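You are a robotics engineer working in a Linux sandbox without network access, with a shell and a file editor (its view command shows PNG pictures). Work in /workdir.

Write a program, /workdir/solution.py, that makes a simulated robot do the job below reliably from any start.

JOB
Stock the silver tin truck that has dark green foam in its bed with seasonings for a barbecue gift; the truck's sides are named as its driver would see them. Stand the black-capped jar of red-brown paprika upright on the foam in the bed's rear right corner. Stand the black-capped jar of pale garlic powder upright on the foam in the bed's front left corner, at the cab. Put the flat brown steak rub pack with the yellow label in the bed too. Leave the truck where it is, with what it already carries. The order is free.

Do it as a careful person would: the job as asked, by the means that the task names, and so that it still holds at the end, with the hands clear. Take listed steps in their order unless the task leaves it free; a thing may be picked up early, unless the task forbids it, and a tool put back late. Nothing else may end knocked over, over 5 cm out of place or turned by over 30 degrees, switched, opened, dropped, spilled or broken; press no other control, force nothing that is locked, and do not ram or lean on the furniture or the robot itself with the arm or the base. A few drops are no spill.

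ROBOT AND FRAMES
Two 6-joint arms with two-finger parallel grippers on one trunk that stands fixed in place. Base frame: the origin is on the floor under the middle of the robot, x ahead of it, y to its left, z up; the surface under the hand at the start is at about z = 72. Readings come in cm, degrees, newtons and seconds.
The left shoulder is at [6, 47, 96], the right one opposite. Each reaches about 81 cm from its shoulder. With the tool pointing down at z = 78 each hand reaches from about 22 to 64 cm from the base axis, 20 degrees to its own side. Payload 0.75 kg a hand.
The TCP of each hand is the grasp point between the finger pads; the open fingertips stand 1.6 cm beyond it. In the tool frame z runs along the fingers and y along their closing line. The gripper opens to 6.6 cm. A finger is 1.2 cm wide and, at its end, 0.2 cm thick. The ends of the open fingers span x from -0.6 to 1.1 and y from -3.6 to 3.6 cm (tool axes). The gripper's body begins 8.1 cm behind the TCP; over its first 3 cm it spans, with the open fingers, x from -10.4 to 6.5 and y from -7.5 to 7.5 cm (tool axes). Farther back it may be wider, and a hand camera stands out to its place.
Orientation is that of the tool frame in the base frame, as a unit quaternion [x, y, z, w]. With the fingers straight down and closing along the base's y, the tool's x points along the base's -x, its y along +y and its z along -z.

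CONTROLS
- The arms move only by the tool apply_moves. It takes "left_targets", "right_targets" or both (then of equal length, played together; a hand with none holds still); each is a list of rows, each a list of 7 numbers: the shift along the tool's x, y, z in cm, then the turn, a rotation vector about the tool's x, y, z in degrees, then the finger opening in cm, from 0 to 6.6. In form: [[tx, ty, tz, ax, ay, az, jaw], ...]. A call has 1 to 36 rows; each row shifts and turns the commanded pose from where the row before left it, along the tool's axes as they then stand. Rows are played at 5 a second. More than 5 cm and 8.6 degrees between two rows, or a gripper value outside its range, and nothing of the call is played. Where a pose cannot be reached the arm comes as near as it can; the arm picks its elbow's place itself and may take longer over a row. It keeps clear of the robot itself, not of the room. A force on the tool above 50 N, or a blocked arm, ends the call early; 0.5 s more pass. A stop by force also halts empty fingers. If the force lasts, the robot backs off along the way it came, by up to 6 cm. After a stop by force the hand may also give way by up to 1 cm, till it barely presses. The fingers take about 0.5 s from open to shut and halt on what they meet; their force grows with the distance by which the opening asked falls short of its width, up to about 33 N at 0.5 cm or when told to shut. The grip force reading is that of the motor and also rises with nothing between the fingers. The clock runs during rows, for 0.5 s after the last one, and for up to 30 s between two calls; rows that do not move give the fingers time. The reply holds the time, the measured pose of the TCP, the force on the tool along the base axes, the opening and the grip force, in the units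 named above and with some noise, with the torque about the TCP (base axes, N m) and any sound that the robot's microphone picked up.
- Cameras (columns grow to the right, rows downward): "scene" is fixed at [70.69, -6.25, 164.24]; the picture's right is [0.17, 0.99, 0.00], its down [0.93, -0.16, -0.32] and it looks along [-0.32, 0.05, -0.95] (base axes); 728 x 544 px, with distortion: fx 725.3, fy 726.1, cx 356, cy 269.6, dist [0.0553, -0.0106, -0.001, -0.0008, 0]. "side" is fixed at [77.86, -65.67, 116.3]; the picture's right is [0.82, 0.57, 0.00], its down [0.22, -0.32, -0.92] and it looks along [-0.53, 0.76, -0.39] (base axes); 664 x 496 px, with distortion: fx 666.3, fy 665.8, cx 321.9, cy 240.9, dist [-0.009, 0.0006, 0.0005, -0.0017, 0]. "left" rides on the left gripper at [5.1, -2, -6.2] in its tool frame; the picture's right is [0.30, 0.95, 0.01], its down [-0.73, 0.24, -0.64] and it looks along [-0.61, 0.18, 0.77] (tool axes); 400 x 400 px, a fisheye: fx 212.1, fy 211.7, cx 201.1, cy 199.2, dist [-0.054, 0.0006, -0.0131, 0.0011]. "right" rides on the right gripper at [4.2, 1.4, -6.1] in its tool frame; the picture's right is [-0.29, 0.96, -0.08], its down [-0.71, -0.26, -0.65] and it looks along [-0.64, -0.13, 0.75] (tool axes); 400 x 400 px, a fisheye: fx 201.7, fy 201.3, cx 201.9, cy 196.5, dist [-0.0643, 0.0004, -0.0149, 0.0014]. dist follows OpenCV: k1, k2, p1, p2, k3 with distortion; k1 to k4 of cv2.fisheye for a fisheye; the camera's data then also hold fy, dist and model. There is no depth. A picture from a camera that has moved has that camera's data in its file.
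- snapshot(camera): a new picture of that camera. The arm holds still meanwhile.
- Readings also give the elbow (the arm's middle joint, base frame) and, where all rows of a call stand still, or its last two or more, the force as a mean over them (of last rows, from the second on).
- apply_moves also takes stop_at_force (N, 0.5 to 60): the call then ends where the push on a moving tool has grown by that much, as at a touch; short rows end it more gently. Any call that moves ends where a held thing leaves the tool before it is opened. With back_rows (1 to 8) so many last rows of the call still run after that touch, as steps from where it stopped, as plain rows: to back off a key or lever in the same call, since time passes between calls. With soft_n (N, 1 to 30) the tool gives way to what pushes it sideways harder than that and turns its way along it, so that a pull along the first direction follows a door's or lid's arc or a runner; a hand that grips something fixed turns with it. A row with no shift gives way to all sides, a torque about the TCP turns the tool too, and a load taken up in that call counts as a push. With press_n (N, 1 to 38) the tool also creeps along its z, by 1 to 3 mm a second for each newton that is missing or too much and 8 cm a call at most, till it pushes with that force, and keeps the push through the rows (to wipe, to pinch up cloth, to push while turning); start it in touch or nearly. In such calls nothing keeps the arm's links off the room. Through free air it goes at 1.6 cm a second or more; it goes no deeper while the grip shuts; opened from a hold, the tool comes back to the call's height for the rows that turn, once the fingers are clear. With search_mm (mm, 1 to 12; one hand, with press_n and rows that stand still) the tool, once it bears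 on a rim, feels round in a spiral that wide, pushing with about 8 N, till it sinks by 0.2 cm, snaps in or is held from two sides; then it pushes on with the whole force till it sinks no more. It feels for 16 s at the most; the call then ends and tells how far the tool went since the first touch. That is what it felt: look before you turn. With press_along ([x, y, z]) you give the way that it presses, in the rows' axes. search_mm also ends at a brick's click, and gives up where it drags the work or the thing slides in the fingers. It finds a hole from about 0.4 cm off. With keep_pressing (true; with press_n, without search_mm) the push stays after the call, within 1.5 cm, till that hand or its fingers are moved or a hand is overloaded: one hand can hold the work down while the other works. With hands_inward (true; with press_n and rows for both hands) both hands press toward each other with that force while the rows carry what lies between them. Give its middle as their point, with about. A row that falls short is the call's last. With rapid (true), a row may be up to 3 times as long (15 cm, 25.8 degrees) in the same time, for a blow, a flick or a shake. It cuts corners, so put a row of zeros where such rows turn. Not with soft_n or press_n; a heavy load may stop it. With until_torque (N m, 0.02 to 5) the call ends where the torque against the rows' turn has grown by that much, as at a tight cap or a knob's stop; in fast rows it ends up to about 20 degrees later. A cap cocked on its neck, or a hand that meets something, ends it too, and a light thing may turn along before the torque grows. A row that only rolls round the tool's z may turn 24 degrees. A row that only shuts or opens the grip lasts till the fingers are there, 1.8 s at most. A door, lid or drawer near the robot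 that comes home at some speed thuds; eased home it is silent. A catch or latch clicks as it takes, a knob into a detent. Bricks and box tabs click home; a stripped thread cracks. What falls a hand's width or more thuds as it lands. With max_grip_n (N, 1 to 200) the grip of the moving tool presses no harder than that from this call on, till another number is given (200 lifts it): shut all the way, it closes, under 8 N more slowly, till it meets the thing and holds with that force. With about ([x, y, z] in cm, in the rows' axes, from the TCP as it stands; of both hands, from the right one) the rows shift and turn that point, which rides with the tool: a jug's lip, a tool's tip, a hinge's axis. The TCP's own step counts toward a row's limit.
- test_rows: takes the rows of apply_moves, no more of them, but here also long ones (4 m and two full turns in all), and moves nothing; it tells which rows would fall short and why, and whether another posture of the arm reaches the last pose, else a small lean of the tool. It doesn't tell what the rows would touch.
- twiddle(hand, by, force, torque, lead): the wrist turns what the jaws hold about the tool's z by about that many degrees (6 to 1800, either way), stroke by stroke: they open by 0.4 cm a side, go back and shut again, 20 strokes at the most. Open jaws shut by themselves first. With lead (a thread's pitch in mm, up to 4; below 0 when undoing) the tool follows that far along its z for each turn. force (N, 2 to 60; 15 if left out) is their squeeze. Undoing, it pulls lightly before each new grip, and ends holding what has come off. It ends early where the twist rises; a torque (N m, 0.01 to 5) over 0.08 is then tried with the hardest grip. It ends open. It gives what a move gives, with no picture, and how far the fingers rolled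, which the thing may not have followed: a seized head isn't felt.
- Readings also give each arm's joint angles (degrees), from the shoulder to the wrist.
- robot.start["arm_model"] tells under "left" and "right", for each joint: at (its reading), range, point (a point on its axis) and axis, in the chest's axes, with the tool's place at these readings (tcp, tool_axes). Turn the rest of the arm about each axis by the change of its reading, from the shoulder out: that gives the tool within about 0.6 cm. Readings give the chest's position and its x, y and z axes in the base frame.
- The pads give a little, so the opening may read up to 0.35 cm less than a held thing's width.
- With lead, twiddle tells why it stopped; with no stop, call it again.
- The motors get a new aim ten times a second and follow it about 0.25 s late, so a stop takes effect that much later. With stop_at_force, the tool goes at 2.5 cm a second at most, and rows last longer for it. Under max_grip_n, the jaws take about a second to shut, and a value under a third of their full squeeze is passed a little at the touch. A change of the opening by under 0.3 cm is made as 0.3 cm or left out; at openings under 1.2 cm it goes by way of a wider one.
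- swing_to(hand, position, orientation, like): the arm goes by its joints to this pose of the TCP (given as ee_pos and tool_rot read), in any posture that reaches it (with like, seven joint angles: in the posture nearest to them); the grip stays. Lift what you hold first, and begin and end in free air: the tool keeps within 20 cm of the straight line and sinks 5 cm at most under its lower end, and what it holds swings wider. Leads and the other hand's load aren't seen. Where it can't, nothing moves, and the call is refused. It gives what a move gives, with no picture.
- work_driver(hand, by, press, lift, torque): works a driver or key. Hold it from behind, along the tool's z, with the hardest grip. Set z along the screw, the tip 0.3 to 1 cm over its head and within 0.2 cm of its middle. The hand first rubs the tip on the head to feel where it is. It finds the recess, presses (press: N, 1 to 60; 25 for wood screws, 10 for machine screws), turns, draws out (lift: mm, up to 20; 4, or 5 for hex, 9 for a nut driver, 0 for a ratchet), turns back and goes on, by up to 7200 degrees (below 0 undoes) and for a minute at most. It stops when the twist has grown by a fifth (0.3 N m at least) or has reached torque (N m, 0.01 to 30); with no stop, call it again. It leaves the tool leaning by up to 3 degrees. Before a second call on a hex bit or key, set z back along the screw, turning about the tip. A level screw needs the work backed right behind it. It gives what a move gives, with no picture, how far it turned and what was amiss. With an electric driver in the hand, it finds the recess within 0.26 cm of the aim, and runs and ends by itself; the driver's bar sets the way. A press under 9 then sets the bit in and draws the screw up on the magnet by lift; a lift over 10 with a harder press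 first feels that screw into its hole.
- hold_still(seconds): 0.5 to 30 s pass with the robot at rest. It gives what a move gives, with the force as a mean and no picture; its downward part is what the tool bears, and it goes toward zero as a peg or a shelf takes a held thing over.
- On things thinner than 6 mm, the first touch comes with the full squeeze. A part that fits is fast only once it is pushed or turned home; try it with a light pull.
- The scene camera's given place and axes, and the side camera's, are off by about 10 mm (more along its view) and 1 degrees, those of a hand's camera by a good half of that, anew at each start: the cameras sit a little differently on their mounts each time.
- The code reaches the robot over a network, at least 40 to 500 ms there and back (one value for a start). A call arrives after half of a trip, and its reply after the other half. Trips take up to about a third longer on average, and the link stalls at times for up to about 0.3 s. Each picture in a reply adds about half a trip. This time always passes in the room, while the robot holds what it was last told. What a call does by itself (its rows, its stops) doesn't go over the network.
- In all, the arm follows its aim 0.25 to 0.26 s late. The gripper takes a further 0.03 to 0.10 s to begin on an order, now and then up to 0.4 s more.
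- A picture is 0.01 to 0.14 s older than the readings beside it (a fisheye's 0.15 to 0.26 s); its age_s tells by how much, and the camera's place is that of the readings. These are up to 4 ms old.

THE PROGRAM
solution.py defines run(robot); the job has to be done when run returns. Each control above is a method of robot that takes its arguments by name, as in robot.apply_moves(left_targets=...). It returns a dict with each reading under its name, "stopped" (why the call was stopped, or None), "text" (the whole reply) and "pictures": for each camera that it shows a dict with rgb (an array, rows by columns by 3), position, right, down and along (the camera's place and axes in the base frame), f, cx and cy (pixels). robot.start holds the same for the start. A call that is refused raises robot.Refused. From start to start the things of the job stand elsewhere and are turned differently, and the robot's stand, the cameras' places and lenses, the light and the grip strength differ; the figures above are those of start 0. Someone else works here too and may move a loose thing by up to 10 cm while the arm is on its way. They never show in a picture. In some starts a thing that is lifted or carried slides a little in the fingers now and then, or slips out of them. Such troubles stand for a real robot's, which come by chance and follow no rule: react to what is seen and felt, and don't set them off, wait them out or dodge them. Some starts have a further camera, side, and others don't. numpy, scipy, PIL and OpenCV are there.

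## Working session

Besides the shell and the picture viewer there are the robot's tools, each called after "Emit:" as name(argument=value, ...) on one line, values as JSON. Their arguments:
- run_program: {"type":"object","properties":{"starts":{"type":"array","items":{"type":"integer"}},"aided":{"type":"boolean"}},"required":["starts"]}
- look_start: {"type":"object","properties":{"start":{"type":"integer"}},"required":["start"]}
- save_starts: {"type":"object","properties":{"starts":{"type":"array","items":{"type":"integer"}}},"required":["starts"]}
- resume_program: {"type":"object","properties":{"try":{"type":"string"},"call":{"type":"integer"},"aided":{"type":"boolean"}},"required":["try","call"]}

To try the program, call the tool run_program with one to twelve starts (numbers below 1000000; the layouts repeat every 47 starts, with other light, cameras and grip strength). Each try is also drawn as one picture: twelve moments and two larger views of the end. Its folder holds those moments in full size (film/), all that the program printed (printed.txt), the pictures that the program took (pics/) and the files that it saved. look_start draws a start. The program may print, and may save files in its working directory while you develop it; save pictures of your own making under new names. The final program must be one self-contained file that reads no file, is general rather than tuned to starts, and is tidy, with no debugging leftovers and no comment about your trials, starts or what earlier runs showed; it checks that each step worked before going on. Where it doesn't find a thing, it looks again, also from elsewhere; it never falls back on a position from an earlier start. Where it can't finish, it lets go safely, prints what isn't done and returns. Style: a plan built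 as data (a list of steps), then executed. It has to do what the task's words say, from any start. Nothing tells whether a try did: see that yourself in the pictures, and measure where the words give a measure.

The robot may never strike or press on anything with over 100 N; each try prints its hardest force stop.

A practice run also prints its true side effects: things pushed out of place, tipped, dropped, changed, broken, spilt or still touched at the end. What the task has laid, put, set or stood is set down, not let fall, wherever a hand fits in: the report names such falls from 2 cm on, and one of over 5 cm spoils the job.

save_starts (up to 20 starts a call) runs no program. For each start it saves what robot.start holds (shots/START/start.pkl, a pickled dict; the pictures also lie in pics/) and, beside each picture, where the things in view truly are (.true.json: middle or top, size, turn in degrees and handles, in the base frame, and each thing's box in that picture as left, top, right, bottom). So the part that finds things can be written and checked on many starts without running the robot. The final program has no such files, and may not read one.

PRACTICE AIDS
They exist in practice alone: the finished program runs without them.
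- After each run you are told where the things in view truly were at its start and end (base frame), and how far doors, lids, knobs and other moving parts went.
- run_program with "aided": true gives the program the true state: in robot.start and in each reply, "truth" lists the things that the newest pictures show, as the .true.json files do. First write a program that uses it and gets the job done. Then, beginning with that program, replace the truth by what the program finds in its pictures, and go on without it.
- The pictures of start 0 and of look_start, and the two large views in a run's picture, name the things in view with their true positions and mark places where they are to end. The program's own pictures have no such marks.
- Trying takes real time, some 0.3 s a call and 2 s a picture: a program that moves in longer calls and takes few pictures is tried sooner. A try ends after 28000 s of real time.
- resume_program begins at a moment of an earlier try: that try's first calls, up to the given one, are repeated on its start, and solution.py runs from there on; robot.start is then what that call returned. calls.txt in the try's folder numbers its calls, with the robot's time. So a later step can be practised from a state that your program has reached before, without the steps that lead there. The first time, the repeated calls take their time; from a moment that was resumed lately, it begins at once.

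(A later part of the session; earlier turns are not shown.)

Emit:
run_program(starts=[149,153,155,159,164,171], aided=true)

```text
start 149: the program ran to its end; ended at 614 s after 219 calls; force stops 0; side effects: none; picture: runs/026_start149/film.png
truly, at the start (base frame, cm): paprika jar middle [47.1, -23.1, 76.9], turned 77.0 degrees; truck bed's rear right corner top [43.5, 12.4, 77.0], turned -85.0 degrees; garlic jar middle [41.4, 23.5, 77.2], turned -25.0 degrees; truck bed's front left corner top [49.8, 1.7, 76.8], turned -85.0 degrees; steak rub pack middle [22.2, -16.9, 77.3], turned -63.0 degrees; gift truck bed top [46.5, 7.3, 77.3], turned -85.0 degrees; jar cap middle [47.1, -23.1, 80.7], turned 77.0 degrees; gift truck front right wheel middle [41.2, -8.3, 75.2], turned to 0.0 degrees (shut 0.0, open 360.0); tin gift truck middle [47.0, 1.9, 79.1], turned -85.0 degrees; jar cap middle [41.4, 23.5, 81.2], turned -25.0 degrees; paper shred tuft middle [48.6, -32.7, 73.6]; gift truck rear right wheel middle [39.4, 11.1, 75.2], turned to 0.0 degrees (shut 0.0, open 360.0); lemon candy bar middle [49.9, 10.4, 79.9], turned 18.0 degrees; cocoa candy bar middle [50.1, 8.6, 79.9], turned 18.0 degrees; paper shred tuft middle [52.2, 4.8, 79.5]; mint candy bar middle [43.9, -39.9, 73.2], turned -98.0 degrees
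truly, at the end (base frame, cm): paprika jar middle [43.6, 12.6, 81.3], turned 166.0 degrees; truck bed's rear right corner top [43.6, 12.2, 77.0], turned -85.0 degrees; garlic jar middle [49.9, 1.5, 81.3], turned -116.0 degrees; truck bed's front left corner top [49.8, 1.6, 76.8], turned -85.0 degrees; steak rub pack middle [44.5, 4.6, 81.9], turned -145.0 degrees; gift truck bed top [46.5, 7.1, 77.3], turned -85.0 degrees; wooden heart middle [40.2, -50.1, 72.9], turned -110.0 degrees; hot glue stick middle [53.7, -56.8, 78.2], turned 164.0 degrees; mint candy bar middle [43.9, -39.9, 73.2], turned -98.0 degrees; hot glue stick middle [55.8, -55.6, 78.2], turned 74.0 degrees; wooden heart middle [47.0, -51.3, 72.9], turned -103.0 degrees; hot glue stick middle [54.9, -58.9, 78.2], turned -106.0 degrees; stick-on gift bow middle [52.5, 49.4, 73.7], turned -104.0 degrees; hot glue stick middle [56.9, -57.8, 78.2], turned -16.0 degrees; cherry candy bar middle [53.8, -43.9, 73.2], turned -127.0 degrees; paper shred tuft middle [48.6, -32.7, 73.6]
truly, parts that move: gift truck front right wheel turns from 0 (shut) to 360 (open) degrees: 0 at the start, 0 to 5.6 on the way, 5.5 at the end; gift truck rear right wheel turns from 0 (shut) to 360 (open) degrees: 0 at the start, 0 to 5.6 on the way, 5.6 at the end; gift truck rear left wheel turns from 0 (shut) to 360 (open) degrees: 0 at the start, 0 to 5.6 on the way, 5.6 at the end; gift truck front left wheel turns from 0 (shut) to 360 (open) degrees: 0 at the start, 0 to 0 on the way, 0 at the end

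start 153: the program ran to its end; ended at 625 s after 220 calls; force stops 0; side effects: none; picture: runs/026_start153/film.png
truly, at the start (base frame, cm): paprika jar middle [46.8, -10.8, 77.5], turned -2.0 degrees; truck bed's rear right corner top [46.3, 22.9, 77.2], turned -71.0 degrees; garlic jar middle [36.6, 32.8, 77.4], turned -38.0 degrees; truck bed's front left corner top [54.7, 14.1, 77.0], turned -71.0 degrees; steak rub pack middle [33.2, -4.0, 77.3], turned 69.0 degrees; gift truck bed top [50.3, 18.7, 77.5], turned -71.0 degrees; jar cap middle [36.6, 32.8, 81.4], turned -38.0 degrees; jar cap middle [46.8, -10.8, 81.6], turned -2.0 degrees; paper shred tuft middle [52.5, 25.2, 78.0]; lemon candy bar middle [52.9, 22.4, 80.0], turned 82.0 degrees; cocoa candy bar middle [53.5, 20.8, 80.0], turned 82.0 degrees; gift truck front right wheel middle [48.8, 2.6, 75.4], turned to 0.0 degrees (shut 0.0, open 360.0); gift truck rear right wheel middle [42.6, 20.7, 75.4], turned to 0.0 degrees (shut 0.0, open 360.0); gift truck rear left wheel middle [55.2, 25.0, 75.4], turned to 0.0 degrees (shut 0.0, open 360.0); floral foam block middle [50.3, 18.7, 76.0], turned -71.0 degrees; stick-on gift bow middle [47.6, 53.1, 73.9], turned -123.0 degrees
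truly, at the end (base frame, cm): paprika jar middle [47.3, 21.3, 81.8], turned -28.0 degrees; truck bed's rear right corner top [47.5, 21.3, 77.2], turned -72.0 degrees; garlic jar middle [55.7, 12.4, 81.5], turned -8.0 degrees; truck bed's front left corner top [55.7, 12.3, 77.0], turned -72.0 degrees; steak rub pack middle [50.0, 14.1, 81.9], turned 168.0 degrees; gift truck bed top [51.4, 17.0, 77.5], turned -73.0 degrees; stick-on gift bow middle [47.6, 53.1, 73.9], turned -123.0 degrees; jar cap middle [47.2, 21.4, 85.9], turned -28.0 degrees; wooden heart middle [54.3, -36.2, 73.2], turned -10.0 degrees; paper shred tuft middle [53.8, 23.5, 78.0]; lemon candy bar middle [54.0, 20.7, 80.0], turned -165.0 degrees; box lid middle [52.8, 74.2, 81.6], turned -130.0 degrees; nougat multipack middle [65.1, 45.6, 73.7], turned 6.0 degrees; mint candy bar middle [54.9, -27.8, 73.5], turned -76.0 degrees; cocoa candy bar middle [54.6, 19.0, 80.0], turned -171.0 degrees; gift truck rear right wheel middle [43.7, 19.2, 75.4], turned to 17.1 degrees (shut 0.0, open 360.0)
truly, parts that move: gift truck front right wheel turns from 0 (shut) to 360 (open) degrees: 0 at the start, 0 to 39.5 on the way, 39.4 at the end; gift truck rear right wheel turns from 0 (shut) to 360 (open) degrees: 0 at the start, 0 to 20.3 on the way, 17.1 at the end; gift truck rear left wheel turns from 0 (shut) to 360 (open) degrees: 0 at the start, 0 to 39.8 on the way, 39.2 at the end

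start 155: the program ran to its end; ended at 628 s after 214 calls; force stops 0; side effects: none; picture: runs/026_start155/film.png
truly, at the start (base frame, cm): paprika jar middle [44.1, -17.2, 75.2], turned 62.0 degrees; truck bed's rear right corner top [52.4, 13.0, 74.7], turned -88.0 degrees; garlic jar middle [36.1, 28.3, 74.9], turned 172.0 degrees; truck bed's front left corner top [57.7, 2.3, 74.5], turned -88.0 degrees; steak rub pack middle [34.5, -4.4, 74.8], turned 72.0 degrees; gift truck bed top [54.9, 7.9, 75.0], turned -88.0 degrees; jar cap middle [44.1, -17.2, 79.3], turned 62.0 degrees; jar cap middle [36.1, 28.3, 78.8], turned 172.0 degrees; gift truck front right wheel middle [48.9, -6.8, 72.9], turned to 0.0 degrees (shut 0.0, open 360.0); tin gift truck middle [55.1, 2.7, 76.7], turned -88.0 degrees; paper shred tuft middle [56.4, -16.6, 71.4]; mint candy bar middle [50.9, -29.3, 71.1], turned -115.0 degrees; gift truck rear right wheel middle [48.3, 12.0, 72.9], turned to 0.0 degrees (shut 0.0, open 360.0); lemon candy bar middle [58.4, 10.7, 77.4], turned -40.0 degrees; paper shred tuft middle [58.8, 13.4, 75.5]; cocoa candy bar middle [58.5, 8.9, 77.4], turned 28.0 degrees
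truly, at the end (base frame, cm): paprika jar middle [52.8, 11.9, 79.4], turned 89.0 degrees; truck bed's rear right corner top [52.6, 11.8, 74.7], turned -89.0 degrees; garlic jar middle [57.8, 1.1, 78.9], turned 71.0 degrees; truck bed's front left corner top [57.9, 1.1, 74.5], turned -89.0 degrees; steak rub pack middle [53.3, 4.0, 79.3], turned 151.0 degrees; gift truck bed top [55.1, 6.8, 75.0], turned -89.0 degrees; stick-on gift bow middle [41.6, 57.0, 71.5], turned -124.0 degrees; wooden heart middle [53.2, -37.8, 70.7], turned -56.0 degrees; mint candy bar middle [50.9, -29.3, 71.1], turned -115.0 degrees; nougat multipack middle [64.6, 43.1, 71.3], turned 4.0 degrees; hot glue stick middle [71.4, -47.5, 78.6], turned 60.0 degrees; wooden heart middle [61.6, -36.8, 70.7], turned -86.0 degrees; jar cap middle [52.7, 12.0, 83.5], turned 89.0 degrees; foil heart bag middle [67.9, 49.4, 71.6], turned 4.0 degrees; hot glue gun middle [69.3, -48.7, 75.4], turned 33.0 degrees; glue gun trigger middle [69.3, -48.7, 73.9], turned to -0.0 degrees (shut 0.0, open 26.0)
truly, parts that move: gift truck front right wheel turns from 0 (shut) to 360 (open) degrees: 0 at the start, 0 to 17.4 on the way, 17.4 at the end; gift truck rear right wheel turns from 0 (shut) to 360 (open) degrees: 0 at the start, 0 to 14.3 on the way, 14.1 at the end; gift truck rear left wheel turns from 0 (shut) to 360 (open) degrees: 0 at the start, 0 to 24.2 on the way, 24 at the end; glue gun trigger turns from 0 (shut) to 26 (open) degrees: -0 at the start, -0 to -0 on the way, -0 at the end

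start 159: the program ran to its end; ended at 542 s after 223 calls; force stops 0; side effects: none; picture: runs/026_start159/film.png
truly, at the start (base frame, cm): paprika jar middle [51.1, -17.6, 75.2], turned 160.0 degrees; truck bed's rear right corner top [43.0, 16.6, 75.3], turned -64.0 degrees; garlic jar middle [42.4, 26.3, 75.5], turned 111.0 degrees; truck bed's front left corner top [52.2, 9.0, 75.1], turned -64.0 degrees; steak rub pack middle [34.5, 9.1, 75.5], turned -66.0 degrees; gift truck bed top [47.4, 13.0, 75.6], turned -64.0 degrees; jar cap middle [42.4, 26.3, 79.4], turned 111.0 degrees; lemon candy bar middle [49.4, 16.9, 78.0], turned 32.0 degrees; paper shred tuft middle [48.8, 19.7, 76.1]; cocoa candy bar middle [50.2, 15.4, 78.0], turned 32.0 degrees; gift truck rear left wheel middle [51.4, 19.7, 73.5], turned to 0.0 degrees (shut 0.0, open 360.0); paper shred tuft middle [53.4, 12.6, 77.7]; floral foam block middle [47.4, 13.0, 74.1], turned -64.0 degrees; gift truck rear right wheel middle [39.7, 14.1, 73.5], turned to 0.0 degrees (shut 0.0, open 360.0); paper shred tuft middle [66.3, 23.8, 72.0]; paper shred scrap middle [61.2, 16.4, 71.2], its own corners [[61.4, 19.0, 71.1], [60.8, 13.9, 71.1], [61.0, 13.9, 71.1], [61.6, 19.0, 71.1]], 100% lying open
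truly, at the end (base frame, cm): paprika jar middle [43.4, 15.9, 79.4], turned -150.0 degrees; truck bed's rear right corner top [43.3, 16.0, 75.3], turned -64.0 degrees; garlic jar middle [52.5, 8.4, 79.5], turned 22.0 degrees; truck bed's front left corner top [52.5, 8.4, 75.1], turned -64.0 degrees; steak rub pack middle [46.8, 9.2, 79.9], turned -5.0 degrees; gift truck bed top [47.7, 12.4, 75.6], turned -64.0 degrees; stick-on gift bow middle [51.8, 52.5, 72.1], turned -62.0 degrees; wooden heart middle [54.8, -42.7, 71.4], turned -57.0 degrees; jar cap middle [43.3, 15.9, 83.0], turned -150.0 degrees; mint candy bar middle [53.0, -30.3, 71.7], turned -131.0 degrees; paper shred tuft middle [48.9, 19.2, 76.0]; lemon candy bar middle [49.7, 16.3, 78.0], turned 156.0 degrees; nougat multipack middle [65.4, 42.0, 71.9], turned 5.0 degrees; glue gun switch middle [72.2, -48.8, 80.3], slid to 0.0 (shut 0.0, open 0.8); wooden heart middle [63.3, -37.7, 71.4], turned -111.0 degrees; gift box middle [56.3, 70.7, 75.6], turned -79.0 degrees
truly, parts that move: gift truck rear left wheel turns from 0 (shut) to 360 (open) degrees: 0 at the start, 0 to 16.8 on the way, 16.8 at the end; gift truck rear right wheel turns from 0 (shut) to 360 (open) degrees: 0 at the start, 0 to 18.8 on the way, 16.8 at the end; glue gun switch slides from 0 (shut) to 8 (open) mm: 0 at the start, 0 to 0 on the way, 0 at the end; gift truck front right wheel turns from 0 (shut) to 360 (open) degrees: 0 at the start, 0 to 18.8 on the way, 16.8 at the end

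start 164: the program ran to its end; ended at 505 s after 190 calls; force stops 0; side effects: none; picture: runs/026_start164/film.png
truly, at the start (base frame, cm): paprika jar middle [39.7, -15.2, 75.2], turned -162.0 degrees; truck bed's rear right corner top [43.7, 12.6, 75.1], turned -91.0 degrees; garlic jar middle [34.9, 38.6, 75.3], turned -132.0 degrees; truck bed's front left corner top [48.5, 1.5, 74.9], turned -91.0 degrees; steak rub pack middle [30.5, -12.6, 75.2], turned -54.0 degrees; gift truck bed top [46.0, 7.3, 75.4], turned -91.0 degrees; jar cap middle [39.7, -15.2, 79.1], turned -162.0 degrees; gift truck front right wheel middle [39.1, -7.1, 73.3], turned to 0.0 degrees (shut 0.0, open 360.0); tin gift truck middle [45.9, 2.1, 77.1], turned -91.0 degrees; gift truck rear right wheel middle [39.5, 11.8, 73.3], turned to 0.0 degrees (shut 0.0, open 360.0); lemon candy bar middle [49.6, 9.9, 77.9], turned 24.0 degrees; cocoa candy bar middle [49.6, 8.2, 77.9], turned 24.0 degrees; paper shred tuft middle [50.2, 12.9, 75.9]; jar cap middle [34.9, 38.6, 79.2], turned -132.0 degrees; floral foam block middle [46.0, 7.3, 73.9], turned -91.0 degrees; paper shred tuft middle [51.3, 4.2, 77.5]
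truly, at the end (base frame, cm): paprika jar middle [43.7, 12.7, 79.5], turned 137.0 degrees; truck bed's rear right corner top [43.8, 12.4, 75.1], turned -91.0 degrees; garlic jar middle [48.5, 1.4, 79.3], turned 107.0 degrees; truck bed's front left corner top [48.6, 1.3, 74.9], turned -91.0 degrees; steak rub pack middle [43.9, 4.7, 79.7], turned -31.0 degrees; gift truck bed top [46.0, 7.1, 75.4], turned -91.0 degrees; glue gun switch middle [59.0, -57.4, 80.1], slid to 0.0 (shut 0.0, open 0.8); wooden heart middle [47.3, -40.7, 71.2], turned -131.0 degrees; hot glue stick middle [60.5, -56.7, 79.1], turned 53.0 degrees; mint candy bar middle [42.8, -34.5, 71.5], turned -155.0 degrees; stick-on gift bow middle [53.1, 49.7, 71.9], turned -38.0 degrees; hot glue gun middle [58.3, -57.8, 75.9], turned 27.0 degrees; wooden heart middle [54.6, -41.9, 71.2], turned -91.0 degrees; glue gun trigger middle [58.3, -57.7, 74.3], turned to -0.0 degrees (shut 0.0, open 26.0); box lid middle [58.4, 65.5, 79.9], turned -32.0 degrees; hot glue stick middle [64.5, -39.1, 76.3], turned 171.0 degrees
truly, parts that move: gift truck front right wheel turns from 0 (shut) to 360 (open) degrees: 0 at the start, 0 to 10.3 on the way, 5.2 at the end; gift truck rear right wheel turns from 0 (shut) to 360 (open) degrees: 0 at the start, 0 to 6 on the way, 5.6 at the end; gift truck front left wheel turns from 0 (shut) to 360 (open) degrees: 0 at the start, 0 to 10.3 on the way, 5.7 at the end; glue gun trigger turns from 0 (shut) to 26 (open) degrees: -0 at the start, -0 to -0 on the way, -0 at the end; gift truck rear left wheel turns from 0 (shut) to 360 (open) degrees: 0 at the start, 0 to 10.3 on the way, 6.6 at the end; glue gun switch slides from 0 (shut) to 8 (open) mm: 0 at the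 start, 0 to 0 on the way, 0 at the end

start 171: the program ran to its end; ended at 500 s after 191 calls; force stops 0; side effects: none; picture: runs/026_start171/film.png
truly, at the start (base frame, cm): paprika jar middle [38.7, -12.7, 77.4], turned -116.0 degrees; truck bed's rear right corner top [45.7, 22.5, 77.2], turned -98.0 degrees; garlic jar middle [29.7, 36.6, 77.4], turned -130.0 degrees; truck bed's front left corner top [49.3, 10.9, 77.0], turned -98.0 degrees; steak rub pack middle [24.8, -3.2, 77.2], turned 79.0 degrees; gift truck bed top [47.4, 17.0, 77.5], turned -98.0 degrees; jar cap middle [29.7, 36.6, 81.3], turned -130.0 degrees; gift truck rear right wheel middle [41.4, 22.2, 75.4], turned to 0.0 degrees (shut 0.0, open 360.0); lemon candy bar middle [51.4, 19.1, 80.0], turned -4.0 degrees; cocoa candy bar middle [51.1, 17.4, 80.0], turned -4.0 degrees; floral foam block middle [47.4, 17.0, 76.0], turned -98.0 degrees; paper shred tuft middle [52.4, 13.2, 79.6]; glue gun switch middle [67.3, -50.5, 82.3], slid to 0.0 (shut 0.0, open 0.9); wooden heart middle [49.4, -38.9, 73.2], turned -46.0 degrees; glue gun board middle [63.4, -53.2, 73.1], turned -84.0 degrees; gift truck rear left wheel middle [54.6, 20.4, 75.4], turned to 0.0 degrees (shut 0.0, open 360.0)
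truly, at the end (base frame, cm): paprika jar middle [46.0, 22.4, 81.7], turned -40.0 degrees; truck bed's rear right corner top [45.7, 22.3, 77.2], turned -98.0 degrees; garlic jar middle [49.1, 10.6, 81.5], turned -108.0 degrees; truck bed's front left corner top [49.2, 10.6, 77.0], turned -98.0 degrees; steak rub pack middle [44.7, 14.5, 81.7], turned 155.0 degrees; gift truck bed top [47.4, 16.7, 77.5], turned -98.0 degrees; jar cap middle [45.9, 22.5, 85.6], turned -40.0 degrees; stick-on gift bow middle [45.9, 55.8, 73.9], turned -133.0 degrees; wooden heart middle [49.4, -38.9, 73.2], turned -46.0 degrees; glue gun switch middle [67.3, -50.5, 82.3], slid to 0.0 (shut 0.0, open 0.9); wooden heart middle [58.4, -41.9, 73.2], turned -80.0 degrees; mint candy bar middle [48.1, -27.8, 73.6], turned -49.0 degrees; hot glue stick middle [65.3, -40.2, 78.4], turned 163.0 degrees; hot glue stick middle [68.7, -49.6, 81.2], turned 60.0 degrees; hot glue stick middle [66.4, -42.3, 78.4], turned -108.0 degrees; nougat multipack middle [60.5, 42.3, 73.7], turned 5.0 degrees
truly, parts that move: gift truck rear right wheel turns from 0 (shut) to 360 (open) degrees: 0 at the start, 0 to 5.9 on the way, 5.6 at the end; glue gun switch slides from 0 (shut) to 9 (open) mm: 0 at the start, 0 to 0 on the way, 0 at the end; gift truck rear left wheel turns from 0 (shut) to 360 (open) degrees: 0 at the start, 0 to 5.8 on the way, 5.6 at the end; glue gun trigger turns from 0 (shut) to 26 (open) degrees: -0 at the start, -0 to -0 on the way, -0 at the end; gift truck front right wheel turns from 0 (shut) to 360 (open) degrees: 0 at the start, 0 to 5.7 on the way, 5.6 at the end; gift truck front left wheel turns from 0 (shut) to 360 (open) degrees: 0 at the start, 0 to 0 on the way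, 0 at the end
```

```bash
cd /workdir && ls && wc -l src/*.py && cat src/a_geometry.py src/b_shapes.py src/c_view.py
```

```text
dev
pics
runs
shots
solution.py
src
start0
view
  166 src/a_geometry.py
  244 src/b_shapes.py
   99 src/c_view.py
  355 src/d_world.py
  128 src/e_finder.py
  135 src/f_rig.py
  159 src/g_planner.py
  373 src/h_job.py
 1659 total
"""Stock the tin gift truck with a jar of paprika, a jar of garlic powder and a steak rub pack.

Outline models of the truck, the goods and the fingers are matched to every picture. One Kalman
filter turns the matches into the places of the things and the errors of arms and cameras.
Lengths are in cm and angles in degrees; poses are 4 x 4 matrices.
"""
import collections
import copy
import itertools
import time
from dataclasses import dataclass

import cv2
import numpy as np
from scipy.optimize import lsq_linear
from scipy.spatial.transform import Rotation

HANDS = ("left", "right")
OPEN = 6.6
GENTLE_GRIP, FULL_GRIP = 15, 200    # limits in newtons, for closing on a thing and for carrying it
TABLE_HEIGHT = 72.5     # in a workplace of the usual size
BASE_PLATE = np.array([[(-40, -70, 0), (17, 70, 84)]])     # the box on which the arms are mounted
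X, Y, Z = np.eye(3)


# ---------------------------------------------------------------- geometry

def unit(vectors):
    return vectors / (np.linalg.norm(vectors, axis=-1, keepdims=True) + 1e-12)


def pose_of(position=(0, 0, 0), rotation=np.eye(3)):
    pose = np.eye(4)
    pose[:3, :3], pose[:3, 3] = rotation, position
    return pose


def shift(x=0.0, y=0.0, z=0.0):
    return pose_of((x, y, z))


def turn(vector):
    return pose_of(rotation=cv2.Rodrigues(np.radians(vector))[0])


def twist(six):
    return shift(*six[:3]) @ turn(six[3:])


def turn_of(pose):
    return Rotation.from_matrix(pose[:3, :3]).as_rotvec(degrees=True)


def apply(pose, points):
    return np.asarray(points, float) @ pose[:3, :3].T + pose[:3, 3]


def relative(base, pose):
    return np.linalg.solve(base, pose)


def bearing(vector):
    return np.degrees(np.arctan2(vector[1], vector[0]))


def level(angle):
    """Horizontal unit vectors with these bearings."""
    angle = np.radians(angle)
    return np.stack([np.cos(angle), np.sin(angle), 0 * angle], -1)


def wrap(angle, period=360):
    return (angle + period / 2) % period - period / 2


def lean(pose):
    return np.degrees(np.arccos(np.clip(pose[2, 2], -1, 1)))


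def distance(a, b):
    return np.linalg.norm(a[:3, 3] - b[:3, 3])


def blend(a, b, part):
    pose = a @ turn(part * turn_of(relative(a, b)))
    pose[:3, 3] += part * (b[:3, 3] - a[:3, 3])
    return pose


def tool_pose(position, heading, tilt):
    """Fingers down, then tipped towards the heading; they close along a level line."""
    return shift(*position) @ turn(heading * Z) @ turn((180 - tilt) * Y)


class Chain:
    """Kinematics of one arm."""

    def __init__(self, model, chest):
        self.used = np.linalg.norm(model["axis"], axis=1) > 0.5
        self.rest = np.array(model["at"])[self.used]
        self.limits = np.array(model["range"])[self.used]
        self.points = apply(chest, model["point"])[self.used]
        self.axes = unit(np.array(model["axis"])[self.used]) @ chest[:3, :3].T
        tool_axes = Rotation.from_matrix(np.transpose(model["tool_axes"]))
        self.tool = chest @ pose_of(model["tcp"], tool_axes.as_matrix())
        self.shoulder = self.points[1]

    def links(self, joints):
        """The tool's pose, and the point and the axis of each joint."""
        pose, points, axes = np.eye(4), [], []
        for point, axis, angle in zip(self.points, self.axes, joints - self.rest):
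            points.append(apply(pose, point))
            axes.append(pose[:3, :3] @ axis)
            hinge = turn(axis * angle)
            hinge[:3, 3] = point - hinge[:3, :3] @ point
            pose = pose @ hinge
        return pose @ self.tool, np.array(points), np.array(axes)

    def forward(self, joints):
        return self.links(joints)[0]

    def inverse(self, target, joints):
        """The joint angles near the given ones that come closest to the target."""
        joints = np.array(joints, float)
        for _ in range(40):
            pose, points, axes = self.links(joints)
            spin = cv2.Rodrigues(target[:3, :3] @ pose[:3, :3].T)[0].ravel()
            error = np.r_[target[:3, 3] - pose[:3, 3], 20 * spin]
            if np.linalg.norm(error) < 2e-3:
                break
            rates = np.c_[np.cross(axes, pose[:3, 3] - points), 20 * axes]
            step = np.degrees(np.linalg.solve(rates @ rates.T + 0.3 * np.eye(6), rates @ error))
            joints += step / max(1, np.abs(step).max() / 25)
        return joints

    def posture(self, target):
        """The joint angles, elbow up and wrist bent down, that reach the target, or None."""
        _, points, _ = self.links(self.rest)
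        wrist = apply(target @ np.linalg.inv(self.tool), points[4]) - self.shoulder
        upper, fore = np.linalg.norm(points[[2, 4]] - points[[1, 2]], axis=1)
        if not 18 < np.linalg.norm(wrist) < upper + fore - 0.3:
            return None

        def arm_angles(span):
            length = np.linalg.norm(span)
            at_shoulder = np.arccos((upper ** 2 + length ** 2 - fore ** 2) / (2 * upper * length))
            at_elbow = np.arccos((upper ** 2 + fore ** 2 - length ** 2) / (2 * upper * fore))
            return np.array([self.axes[0, 2] * bearing(span),
                             -np.degrees(np.arcsin(span[2] / length) + at_shoulder), -np.degrees(at_elbow)])

        joints = np.r_[self.rest[:3] + arm_angles(wrist) - arm_angles(points[4] - self.shoulder), 0, 0, 0]
        straight, _, axes = self.links(joints)
        frame = np.column_stack([axes[3], axes[4], np.cross(axes[3], axes[4])])
        bend = Rotation.from_matrix(frame.T @ target[:3, :3] @ straight[:3, :3].T @ frame)
        joints[3:] = bend.as_euler("XYX", degrees=True) * (1, 1, np.sign(axes[3] @ axes[5]))
        return joints if np.all((joints > self.limits[:, 0]) & (joints < self.limits[:, 1])) else None

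    def glide(self, first, last, step):
        """Joint angles that take the tool along a straight line, starting and ending gently."""
        start, end = self.forward(first), self.forward(last)
        count = int(max(distance(start, end) / step, np.abs(last - first).max() / 5)) + 1
        path = []
        for part in (1 - np.cos(np.linspace(0, np.pi, count + 1)[1:])) / 2:
            joints = first + part * (last - first)
            path.append(self.inverse(pose_of(blend(start, end, part)[:3, 3], self.forward(joints)[:3, :3]), joints))


# ---------------------------------------------------------------- shapes

BRIGHT, COOL = 0, 1     # the picture channels in which edges are sought

# Ranges of log brightness, log red/green and log green/blue, all relative to the table.
COLOURS = {
    "black": [(-4.0, -0.12, -0.09), (-1.05, 0.11, 0.09)],
    "neutral": [(-4.0, -0.08, -0.05), (1.0, 0.05, 0.08)],
    "brown": [(-1.3, 0.09, 0.07), (-0.3, 0.38, 0.34)],
    "warm": [(-1.4, 0.02, 0.11), (0.1, 0.35, 1.5)],
    "cold": [(-4.0, -1.0, -1.0), (1.0, 0.04, 0.18)],
    "foam": [(-1.7, -0.24, 0.04), (-0.7, -0.095, 0.18)],
    "tin": [(-1.2, -0.07, -0.06), (-0.3, 0.02, 0.04)],
    "bare": [(-0.3, -0.04, -0.04), (1.0, 0.04, 0.04)],
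}


@dataclass
class Edge:
    """Points along an edge, their tangents, and the side on which the channel is lower."""
    points: np.ndarray
    tangents: np.ndarray
    low_side: np.ndarray
    channel: int = BRIGHT


def lattice(xs, ys, zs):
    return np.array(list(itertools.product(xs, ys, zs)), float)


def line(start, end, low_side, channel=BRIGHT, spacing=0.35):
    start, span = np.array(start, float), np.subtract(end, start)
    count = max(3, int(np.linalg.norm(span) / spacing))
    points = start + np.outer((np.arange(count) + 0.5) / count, span)
    return Edge(points, np.tile(unit(span), (count, 1)), np.tile(low_side, (count, 1)), channel)


def arc(centre, radius, first, last, inward=1, upward=0, channel=BRIGHT):
    count = max(3, int(np.radians(last - first) * radius / 0.3))
    angles = first + (last - first) * (np.arange(count) + 0.5) / count
    spokes = level(angles)
    return Edge(centre + radius * spokes, level(angles + 90), upward * Z - inward * spokes, channel)


def box_outline(eye, box, channel=BRIGHT):
    """The edges of a box that stand against the background."""
    box = np.array(box, float)
    facing = np.array([eye < box[0], eye > box[1]])
    edges = []
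    for axis, a, b in itertools.product(range(3), (0, 1), (0, 1)):
        i, j = (axis + 1) % 3, (axis + 2) % 3
        if facing[a, i] != facing[b, j]:
            ends, inward = box.copy(), np.zeros(3)
            ends[:, i], ends[:, j] = box[a, i], box[b, j]
            inward[[i, j]] = 1 - 2 * a, 1 - 2 * b
            edges.append(line(*ends, inward, channel))
    return edges


def crossings(origins, directions, boxes):
    """How far along each ray it enters and leaves each box."""
    reach = (boxes - origins[:, None, None]) / (directions[:, None, None] + 1e-9)
    return reach.min(2).max(2), reach.max(2).min(2)


def beside(edges, eye, box):
    """Those parts of the edges that the eye sees neither before nor behind the box."""
    parts = []
    for edge in edges:
        enter, leave = crossings(edge.points, eye - edge.points, box[None])
        keep = enter[:, 0] > leave[:, 0]
        parts.append(Edge(edge.points[keep], edge.tangents[keep], edge.low_side[keep], edge.channel))
    return parts


UPRIGHT = np.eye(4)


def lying(length, thickness, roll=0):
    """The pose of a thing that lies along y with its middle over the origin."""
    return shift(0, length / 2, thickness / 2) @ turn(90 * X) @ turn(roll * Z)


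@dataclass
class Hold:
    """A way to take a thing near its top."""
    spins: tuple    # the hand's headings in the thing's frame
    width: float
    depth: float    # of the grasp point below the top
    retreat: float  # of the hand from that point
    cost: float


class Shape:
    """A model with edges(eye) and, if it is searched for, coloured patches(eyes)."""
    stretches = np.zeros((0, 3))    # the ways in which its size varies
    stretch_spread = []
    grows_with_workplace = True
    least_match = 0.45              # the share of its edges that a picture has to show
    least_support = 0.4             # what two close views of it on the table have to give
    foot = 0.0                      # the height of its origin over what it stands on
    screens = np.zeros((0, 2, 3))   # boxes that hide what is behind them
    solids = np.zeros((0, 2, 3))    # boxes that the hands keep out of
    is_round = False


class Truck(Shape):
    """Origin in the middle of the foam's top, x towards the cab, y to the driver's left."""
    stretches, stretch_spread = np.ones((1, 3)), [0.015]
    foot = 4.55
    bed = np.array([8.05, 5.25])
    key_point, key_colour = np.array([0, -1.5, 0]), "foam"
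    postures = [UPRIGHT]
    screens = np.array([
        [(8.15, -5.2, -3), (12.7, 5.2, 6.65)], [(12.4, -4.9, -3), (17.7, 4.9, 2.6)],
        [(-7.8, -5.1, -3.5), (8.3, 5.1, -0.3)], [(-7.95, -5.1, -1), (-7.9, 5.1, 1.1)],
        [(-7.8, 5.25, -1), (7.9, 5.3, 1.1)], [(-7.8, -5.3, -1), (7.9, -5.25, 1.1)],
        [(-7.8, -6.2, 1.3), (7.9, -5.8, 1.35)], [(-3.5, 2.1, 0), (0, 5.1, 6.7)],
        [(0, 4.3, 0), (6.2, 6.6, 2.8)], [(-8.2, 3.2, 0), (-3, 5.1, 1.4)]])
    solids = np.array([
        [(8.05, -5.4, -5), (13, 5.4, 6.8)], [(13, -5.4, -5), (19.2, 5.4, 3)], [(12, -7.5, -5), (18.5, 7.5, 2)],
        [(-8.3, -7.5, -5), (13, 7.5, -0.3)], [(-8.3, -6.5, -1), (-8.05, 6.5, 1.5)], [(-8.3, -6.5, -1), (8, -5.25, 1.7)],
        [(-8.3, 4.8, -1), (8, 6.5, 2.9)], [(-3.6, 2.0, 0), (0, 5.2, 6.9)]])

    def edges(self, eye):
        slot = np.array([(0.57, -2.12, -0.14), (4.46, -2.12, -0.14), (4.46, -1.28, -0.14), (0.57, -1.28, -0.14)])
        edges = [line(a, b, np.cross(Z, b - a)) for a, b in zip(slot, np.roll(slot, -1, axis=0))]
        edges += [arc((2.23, 2.47, -0.14), 1.17, 0, 360), arc((5.86, 2.69, -0.14), 2.08, 0, 360),
                  line((-8.07, -5.29, 1.29), (-8.07, 5.29, 1.29), X)]
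        for side in (-1, 1):
            inner, outer = np.array([(0, side * 5.29, 1.24), (0, side * 6.49, 1.66)])
            edges += [line(rim - 7.8 * X, rim + 7.8 * X, inner - outer) for rim in (inner, outer)]
            edges.append(line(inner - 8.16 * X, outer - 8.16 * X, X))
        cab = box_outline(eye, [(8.08, -5.36, 2), (12.92, 5.36, 6.75)])
        hood = box_outline(eye, [(13.2, -5.22, 0), (18.35, 5.22, 2.77)])
        roof = [edge for edge in cab if edge.points[0, 2] > 6]
        pillar = [edge for edge in cab if edge.tangents[0, 2] and edge.points[0, 0] < 9 and edge.points[0, 1] > 0]
        return edges + roof + pillar + [edge for edge in hood if edge.points[0, 2] > 2 and edge.points[-1, 0] > 14]

    def patches(self, eyes):
        return [("foam", lattice([-7, -4], [-4, -1, 1.5], [0])), ("foam", lattice([0, 3, 5.5], [-4, 0], [0])),
                ("tin", lattice([9, 12], [-4, 0, 4], [6.7])), ("tin", lattice([15, 17.3], [-4, 0, 4], [2.9]))]


class Jar(Shape):
    """Origin in the middle of the foot. The spice shows between the cap and the label's mustard band."""
    stretches, stretch_spread = np.array([(1, 1, 1), (0, 0, 1)]), [0.05, 0.012]
    is_round = True
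    height = 9.12
    key_point, key_colour = 8.4 * Z, "black"
    postures = [UPRIGHT, lying(height, 4.0)]
    screens = solids = np.array([[(-1.9, -1.9, 0), (1.9, 1.9, 9.3)]])
    holds = [Hold(range(0, 360, 10), 4.2, depth, 0, cost) for depth, cost in ((1.1, 0), (0.5, 0.8), (-0.1, 2))]

    def __init__(self, red):
        self.red = red

    def fallen(self, roll):
        return lying(self.height, 4.0, roll)

    def edges(self, eye):
        towards = bearing(eye)
        half = np.degrees(np.arccos(min(1, 2.0 / np.hypot(*eye[:2]))))
        near, far = (towards - half, towards + half), (towards + half, towards + 360 - half)
        edges = [arc(self.height * Z, 2.03, *(far if eye[2] > self.height else near), 1, -1)]
        if half > 30:
            front = towards - 0.7 * half, towards + 0.7 * half
            edges += [arc(0.1 * Z, 1.87, *(far if eye[2] < 0 else near), 1, 1),
                      arc(7.26 * Z, 2.02, *front, 0, 1), arc(4.49 * Z, 1.97, *front, 0, 1, COOL)]
            for out in level(np.array(near)):
                edges += [line(2.02 * out + 7.4 * Z, 2.02 * out + 8.9 * Z, -out),
                          line(1.97 * out + 0.4 * Z, 1.97 * out + 6.1 * Z, -out)]
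        return edges

    def skin(self, eye, across, up):
        return 1.97 * level(bearing(eye) + 52 * across) + np.multiply.outer(4.2 + 3.9 * up, Z)

    def front(self, eyes, heights):
        """Points at these heights on the side that faces each eye."""
        spokes = level(bearing(eyes.T)[:, None] + np.linspace(-50, 50, 5))
        return np.concatenate([1.97 * spokes + height * Z for height in heights], axis=1)

    def patches(self, eyes):
        return [("black", lattice([-0.9, 0.9], [-0.9, 0.9], [8.7])), ("black", self.front(eyes, [8.2])),
                ("warm", self.front(eyes, [5.3, 6.4])), ("neutral", self.front(eyes, [1.2, 3.2]))]


class Pack(Shape):
    """Origin in the middle of the foot, x along its width; a thin seam stands on its top."""
    stretches, stretch_spread = np.array([(1, 0, 0), (0, 0, 1)]), [0.028, 0.028]
    least_match, least_support = 0.38, 0.6
    height = 8.5
    key_point, key_colour = 5.5 * Z, "brown"
    postures = [UPRIGHT, lying(height, 1.16), lying(height, 3.6, 90)]
    screens = solids = np.array([[(-1.85, -0.6, 0), (1.85, 0.6, 8.7)]])
    holds = [Hold((0, 180), 1.2, 1.8, 0, 0), Hold((90, 270), 3.7, 1.8, 0, 1.5), Hold((90, 270), 3.7, 2, 1.05, 2),
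             Hold((90, 270), 3.7, 2, 1.4, 3)]
    body = np.array([(-1.74, -0.5, 0.03), (1.74, 0.5, 7.73)])
    seam = np.array([(-1.77, -0.16, 7.9), (1.77, 0.16, 8.45)])

    def fallen(self, roll):
        return self.postures[1 + round(roll / 90) % 2]

    def edges(self, eye):
        outline = box_outline(eye, self.body) + box_outline(eye, self.body, COOL)
        return beside(outline, eye, self.seam) + beside(box_outline(eye, self.seam), eye, self.body)

    def skin(self, eye, across, up):
        diagonal = np.array([-1.45, 0.4, 0]) * np.sign(eye)
        inner = np.outer(across, diagonal) + np.outer(3.9 + 3.6 * up, Z)
        outward = (eye - inner) * (1, 1, 0)
        return inner + outward * crossings(inner, outward, self.body[None])[1]

    def patches(self, eyes):
        across = level(bearing(eyes.T) + 90)[:, None]
        flank, spine = across * (1.6 + 1.4 * np.abs(across[..., :1])), lattice([0], [0], [0, 2, 4, 6])
        return [("brown", lattice([-1.3, 0, 1.3], [0], [4.5, 6, 7.3])), ("warm", lattice([-1.3, 0, 1.3], [0], [1, 2.6])),
                ("cold", spine + flank), ("cold", spine - flank)]


class Fingers(Shape):
    """Both fingers of a hand, in the tool's frame."""
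    grows_with_workplace = False
    least_match = 0.55
    middle = 0.35   # where the pads' middle lies along x

    def __init__(self, opening):
        self.half = opening / 2
        slabs = np.array([[(-0.4 - 0.15 * back, self.half - 0.15, 0.8 - back),
                           (1.3 + 0.2 * back, self.half + 0.8 + 0.5 * back, 1.8 - back)] for back in range(10)])
        self.screens = np.vstack([slabs, slabs * (1, -1, 1)])
        corners = np.vstack([lattice([-0.2 - 0.22 * back, 0.9 + 0.22 * back],
                                     [self.half, self.half + 0.2 + 0.38 * back], [1.6 - back])
                             for back in (0, 0.7, 1.5, 2.5, 3.5, 5, 7)])
        self.corners = np.vstack([corners, corners * (1, -1, 1)])

    def edges(self, eye):
        lines = np.array([[(-0.05, -0.03, 1.6), (0.75, -0.03, 1.6), -Z],
                          [(-0.07, -0.03, 1.5), (-1.65, 0.39, -3), (1, 0.2, 0)],
                          [(0.99, -0.02, 1.5), (1.73, 1.4, -2), (-1, -1, 0)]])
        lines[:, :2, 1] += self.half
        return [line(*parts, spacing=0.2) for parts in np.vstack([lines, lines * (1, -1, 1)])]


# ---------------------------------------------------------------- pictures

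def sample(image, pixels):
    """Interpolated values at an array of pixel positions; zero outside the picture."""
    flat = pixels.reshape(-1, 2).astype(np.float32)
    padded = np.zeros((len(flat) // 1024 + 1, 1024, 2), np.float32)
    padded.reshape(-1, 2)[:len(flat)] = flat
    values = cv2.remap(image, padded, None, cv2.INTER_LINEAR)
    depth = image.shape[2:]
    return values.reshape((-1,) + depth)[:len(flat)].reshape(pixels.shape[:-1] + depth)


class View:
    """A picture, its lens, and the joint angles and openings of both arms at that moment."""

    def __init__(self, camera, picture, joints, openings):
        self.camera, self.picture, self.joints, self.openings = camera, picture, joints, openings
        self.pose = camera_pose(picture)
        self.focal = np.array([picture["f"], picture.get("fy", picture["f"])])
        self.centre = np.array([picture["cx"], picture["cy"]])
        self.distortion = picture.get("dist", np.zeros(5))
        self.fisheye = picture.get("model") == "fisheye"
        rgb = np.asarray(picture["rgb"], np.float32)
        bright = cv2.GaussianBlur(rgb.mean(2), (0, 0), 0.7)
        smooth = cv2.GaussianBlur(rgb, (0, 0), 1.0)
        self.inside = np.zeros_like(bright)
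        self.inside[3:-3, 3:-3] = 1
        if self.fisheye:
            rows, columns = np.indices(bright.shape)
            rim = np.linalg.norm(self.project(apply(turn(62 * Y), Z)) - self.centre)
            self.inside *= np.hypot(columns - self.centre[0], rows - self.centre[1]) < rim
        lit = (self.inside > 0) & (bright > np.median(bright[self.inside > 0]))
        self.white = np.median(smooth[lit], axis=0)
        balanced = smooth * self.white.mean() / self.white
        self.channels = np.dstack([bright, balanced[..., 2] - balanced[..., 0]])
        self.shades = np.log(bright + 18)
        self.gain = self.inside / (bright + 18)
        red, green, blue = np.moveaxis(np.log(smooth / self.white + 0.04), 2, 0)
        self.tints = np.dstack([(red + green + blue) / 3, red - green, green - blue])
        self.colour_maps = {}

    def colour(self, name, pixels):
        """How well each of these pixels fits this colour, from 0 to 1."""
        if name not in self.colour_maps:
            excess = (self.tints - np.clip(self.tints, *COLOURS[name])) / (0.25, 0.04, 0.06)
            self.colour_maps[name] = (255 * self.inside * np.exp(-np.sum(excess ** 2, 2))).astype(np.uint8)
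        return sample(self.colour_maps[name], pixels) / np.float32(255)

    def project(self, points):
        """Pixels of points that are given in the camera's frame."""
        x, y, z = np.moveaxis(points, -1, 0)
        if self.fisheye:
            radius = np.hypot(x, y) + 1e-9
            angle = np.arctan2(radius, z)
            bend = np.polyval([*self.distortion[::-1], 1], np.minimum(angle, 1.3) ** 2)
            plane = points[..., :2] * (angle * bend / radius)[..., None]
        else:
            k1, k2, p1, p2, k3 = self.distortion
            x, y = np.clip([x, y] / np.maximum(z, 1e-3), -2, 2)
            square = x * x + y * y
            bend = np.polyval([k3, k2, k1, 1], np.minimum(square, 1))
            plane = np.stack([x * bend + 2 * p1 * x * y + p2 * (square + 2 * x * x),
                              y * bend + 2 * p2 * x * y + p1 * (square + 2 * y * y)], -1)
        return plane * self.focal + self.centre

    def contrasts(self, pixels):
        """How much brighter the first pixel of each pair is than the second, from -1 to 1."""
        first, second = sample(self.shades, pixels)
        return np.tanh((first - second) / 0.3)

    def slopes(self, channel, blur):
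        """The gradient of a channel in relation to the local brightness."""
        image = cv2.GaussianBlur(self.channels[..., channel], (0, 0), blur)
        gradient = np.dstack([cv2.Sobel(image, cv2.CV_32F, 1, 0), cv2.Sobel(image, cv2.CV_32F, 0, 1)])
        return gradient * (self.gain * np.hypot(1, blur) / 8).astype(np.float32)[..., None]

    def find_edges(self, pixels, normals, channels, reach):
        """The offset of the likeliest rising edge along each normal, and its strength (0 to 1)."""
        offsets = np.arange(-reach - 1, reach + 1.1, 0.5)
        across = pixels[:, None] + offsets[:, None] * normals[:, None]
        along = np.multiply.outer([-1.5, 0, 1.5], normals @ [[0, 1], [-1, 0]])[:, :, None]
        index = np.arange(len(pixels))
        profile = sample(self.channels, across + along).mean(0)[index, :, channels]
        slope = profile[:, 2:] - profile[:, :-2]
        before, middle, after = slope[:, :-2], slope[:, 1:-1], slope[:, 2:]
        strength = middle * sample(self.gain, across[:, 2:-2])
        strength *= (middle >= before) & (middle > after) & (strength > 0.012)
        offsets = offsets[2:-2]
        best = index, np.argmax(strength * np.exp(-(offsets / reach) ** 2), axis=1)
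        curve = np.minimum(before[best] - 2 * middle[best] + after[best], -1e-6)
        fraction = np.clip(0.25 * (before[best] - after[best]) / curve, -0.5, 0.5)
        return offsets[best[1]] + fraction, np.minimum(strength[best] / 0.06, 1)


def camera_pose(picture):
    axes = np.column_stack([picture["right"], picture["down"], picture["along"]])
    return pose_of(picture["position"], Rotation.from_matrix(axes).as_matrix())
```

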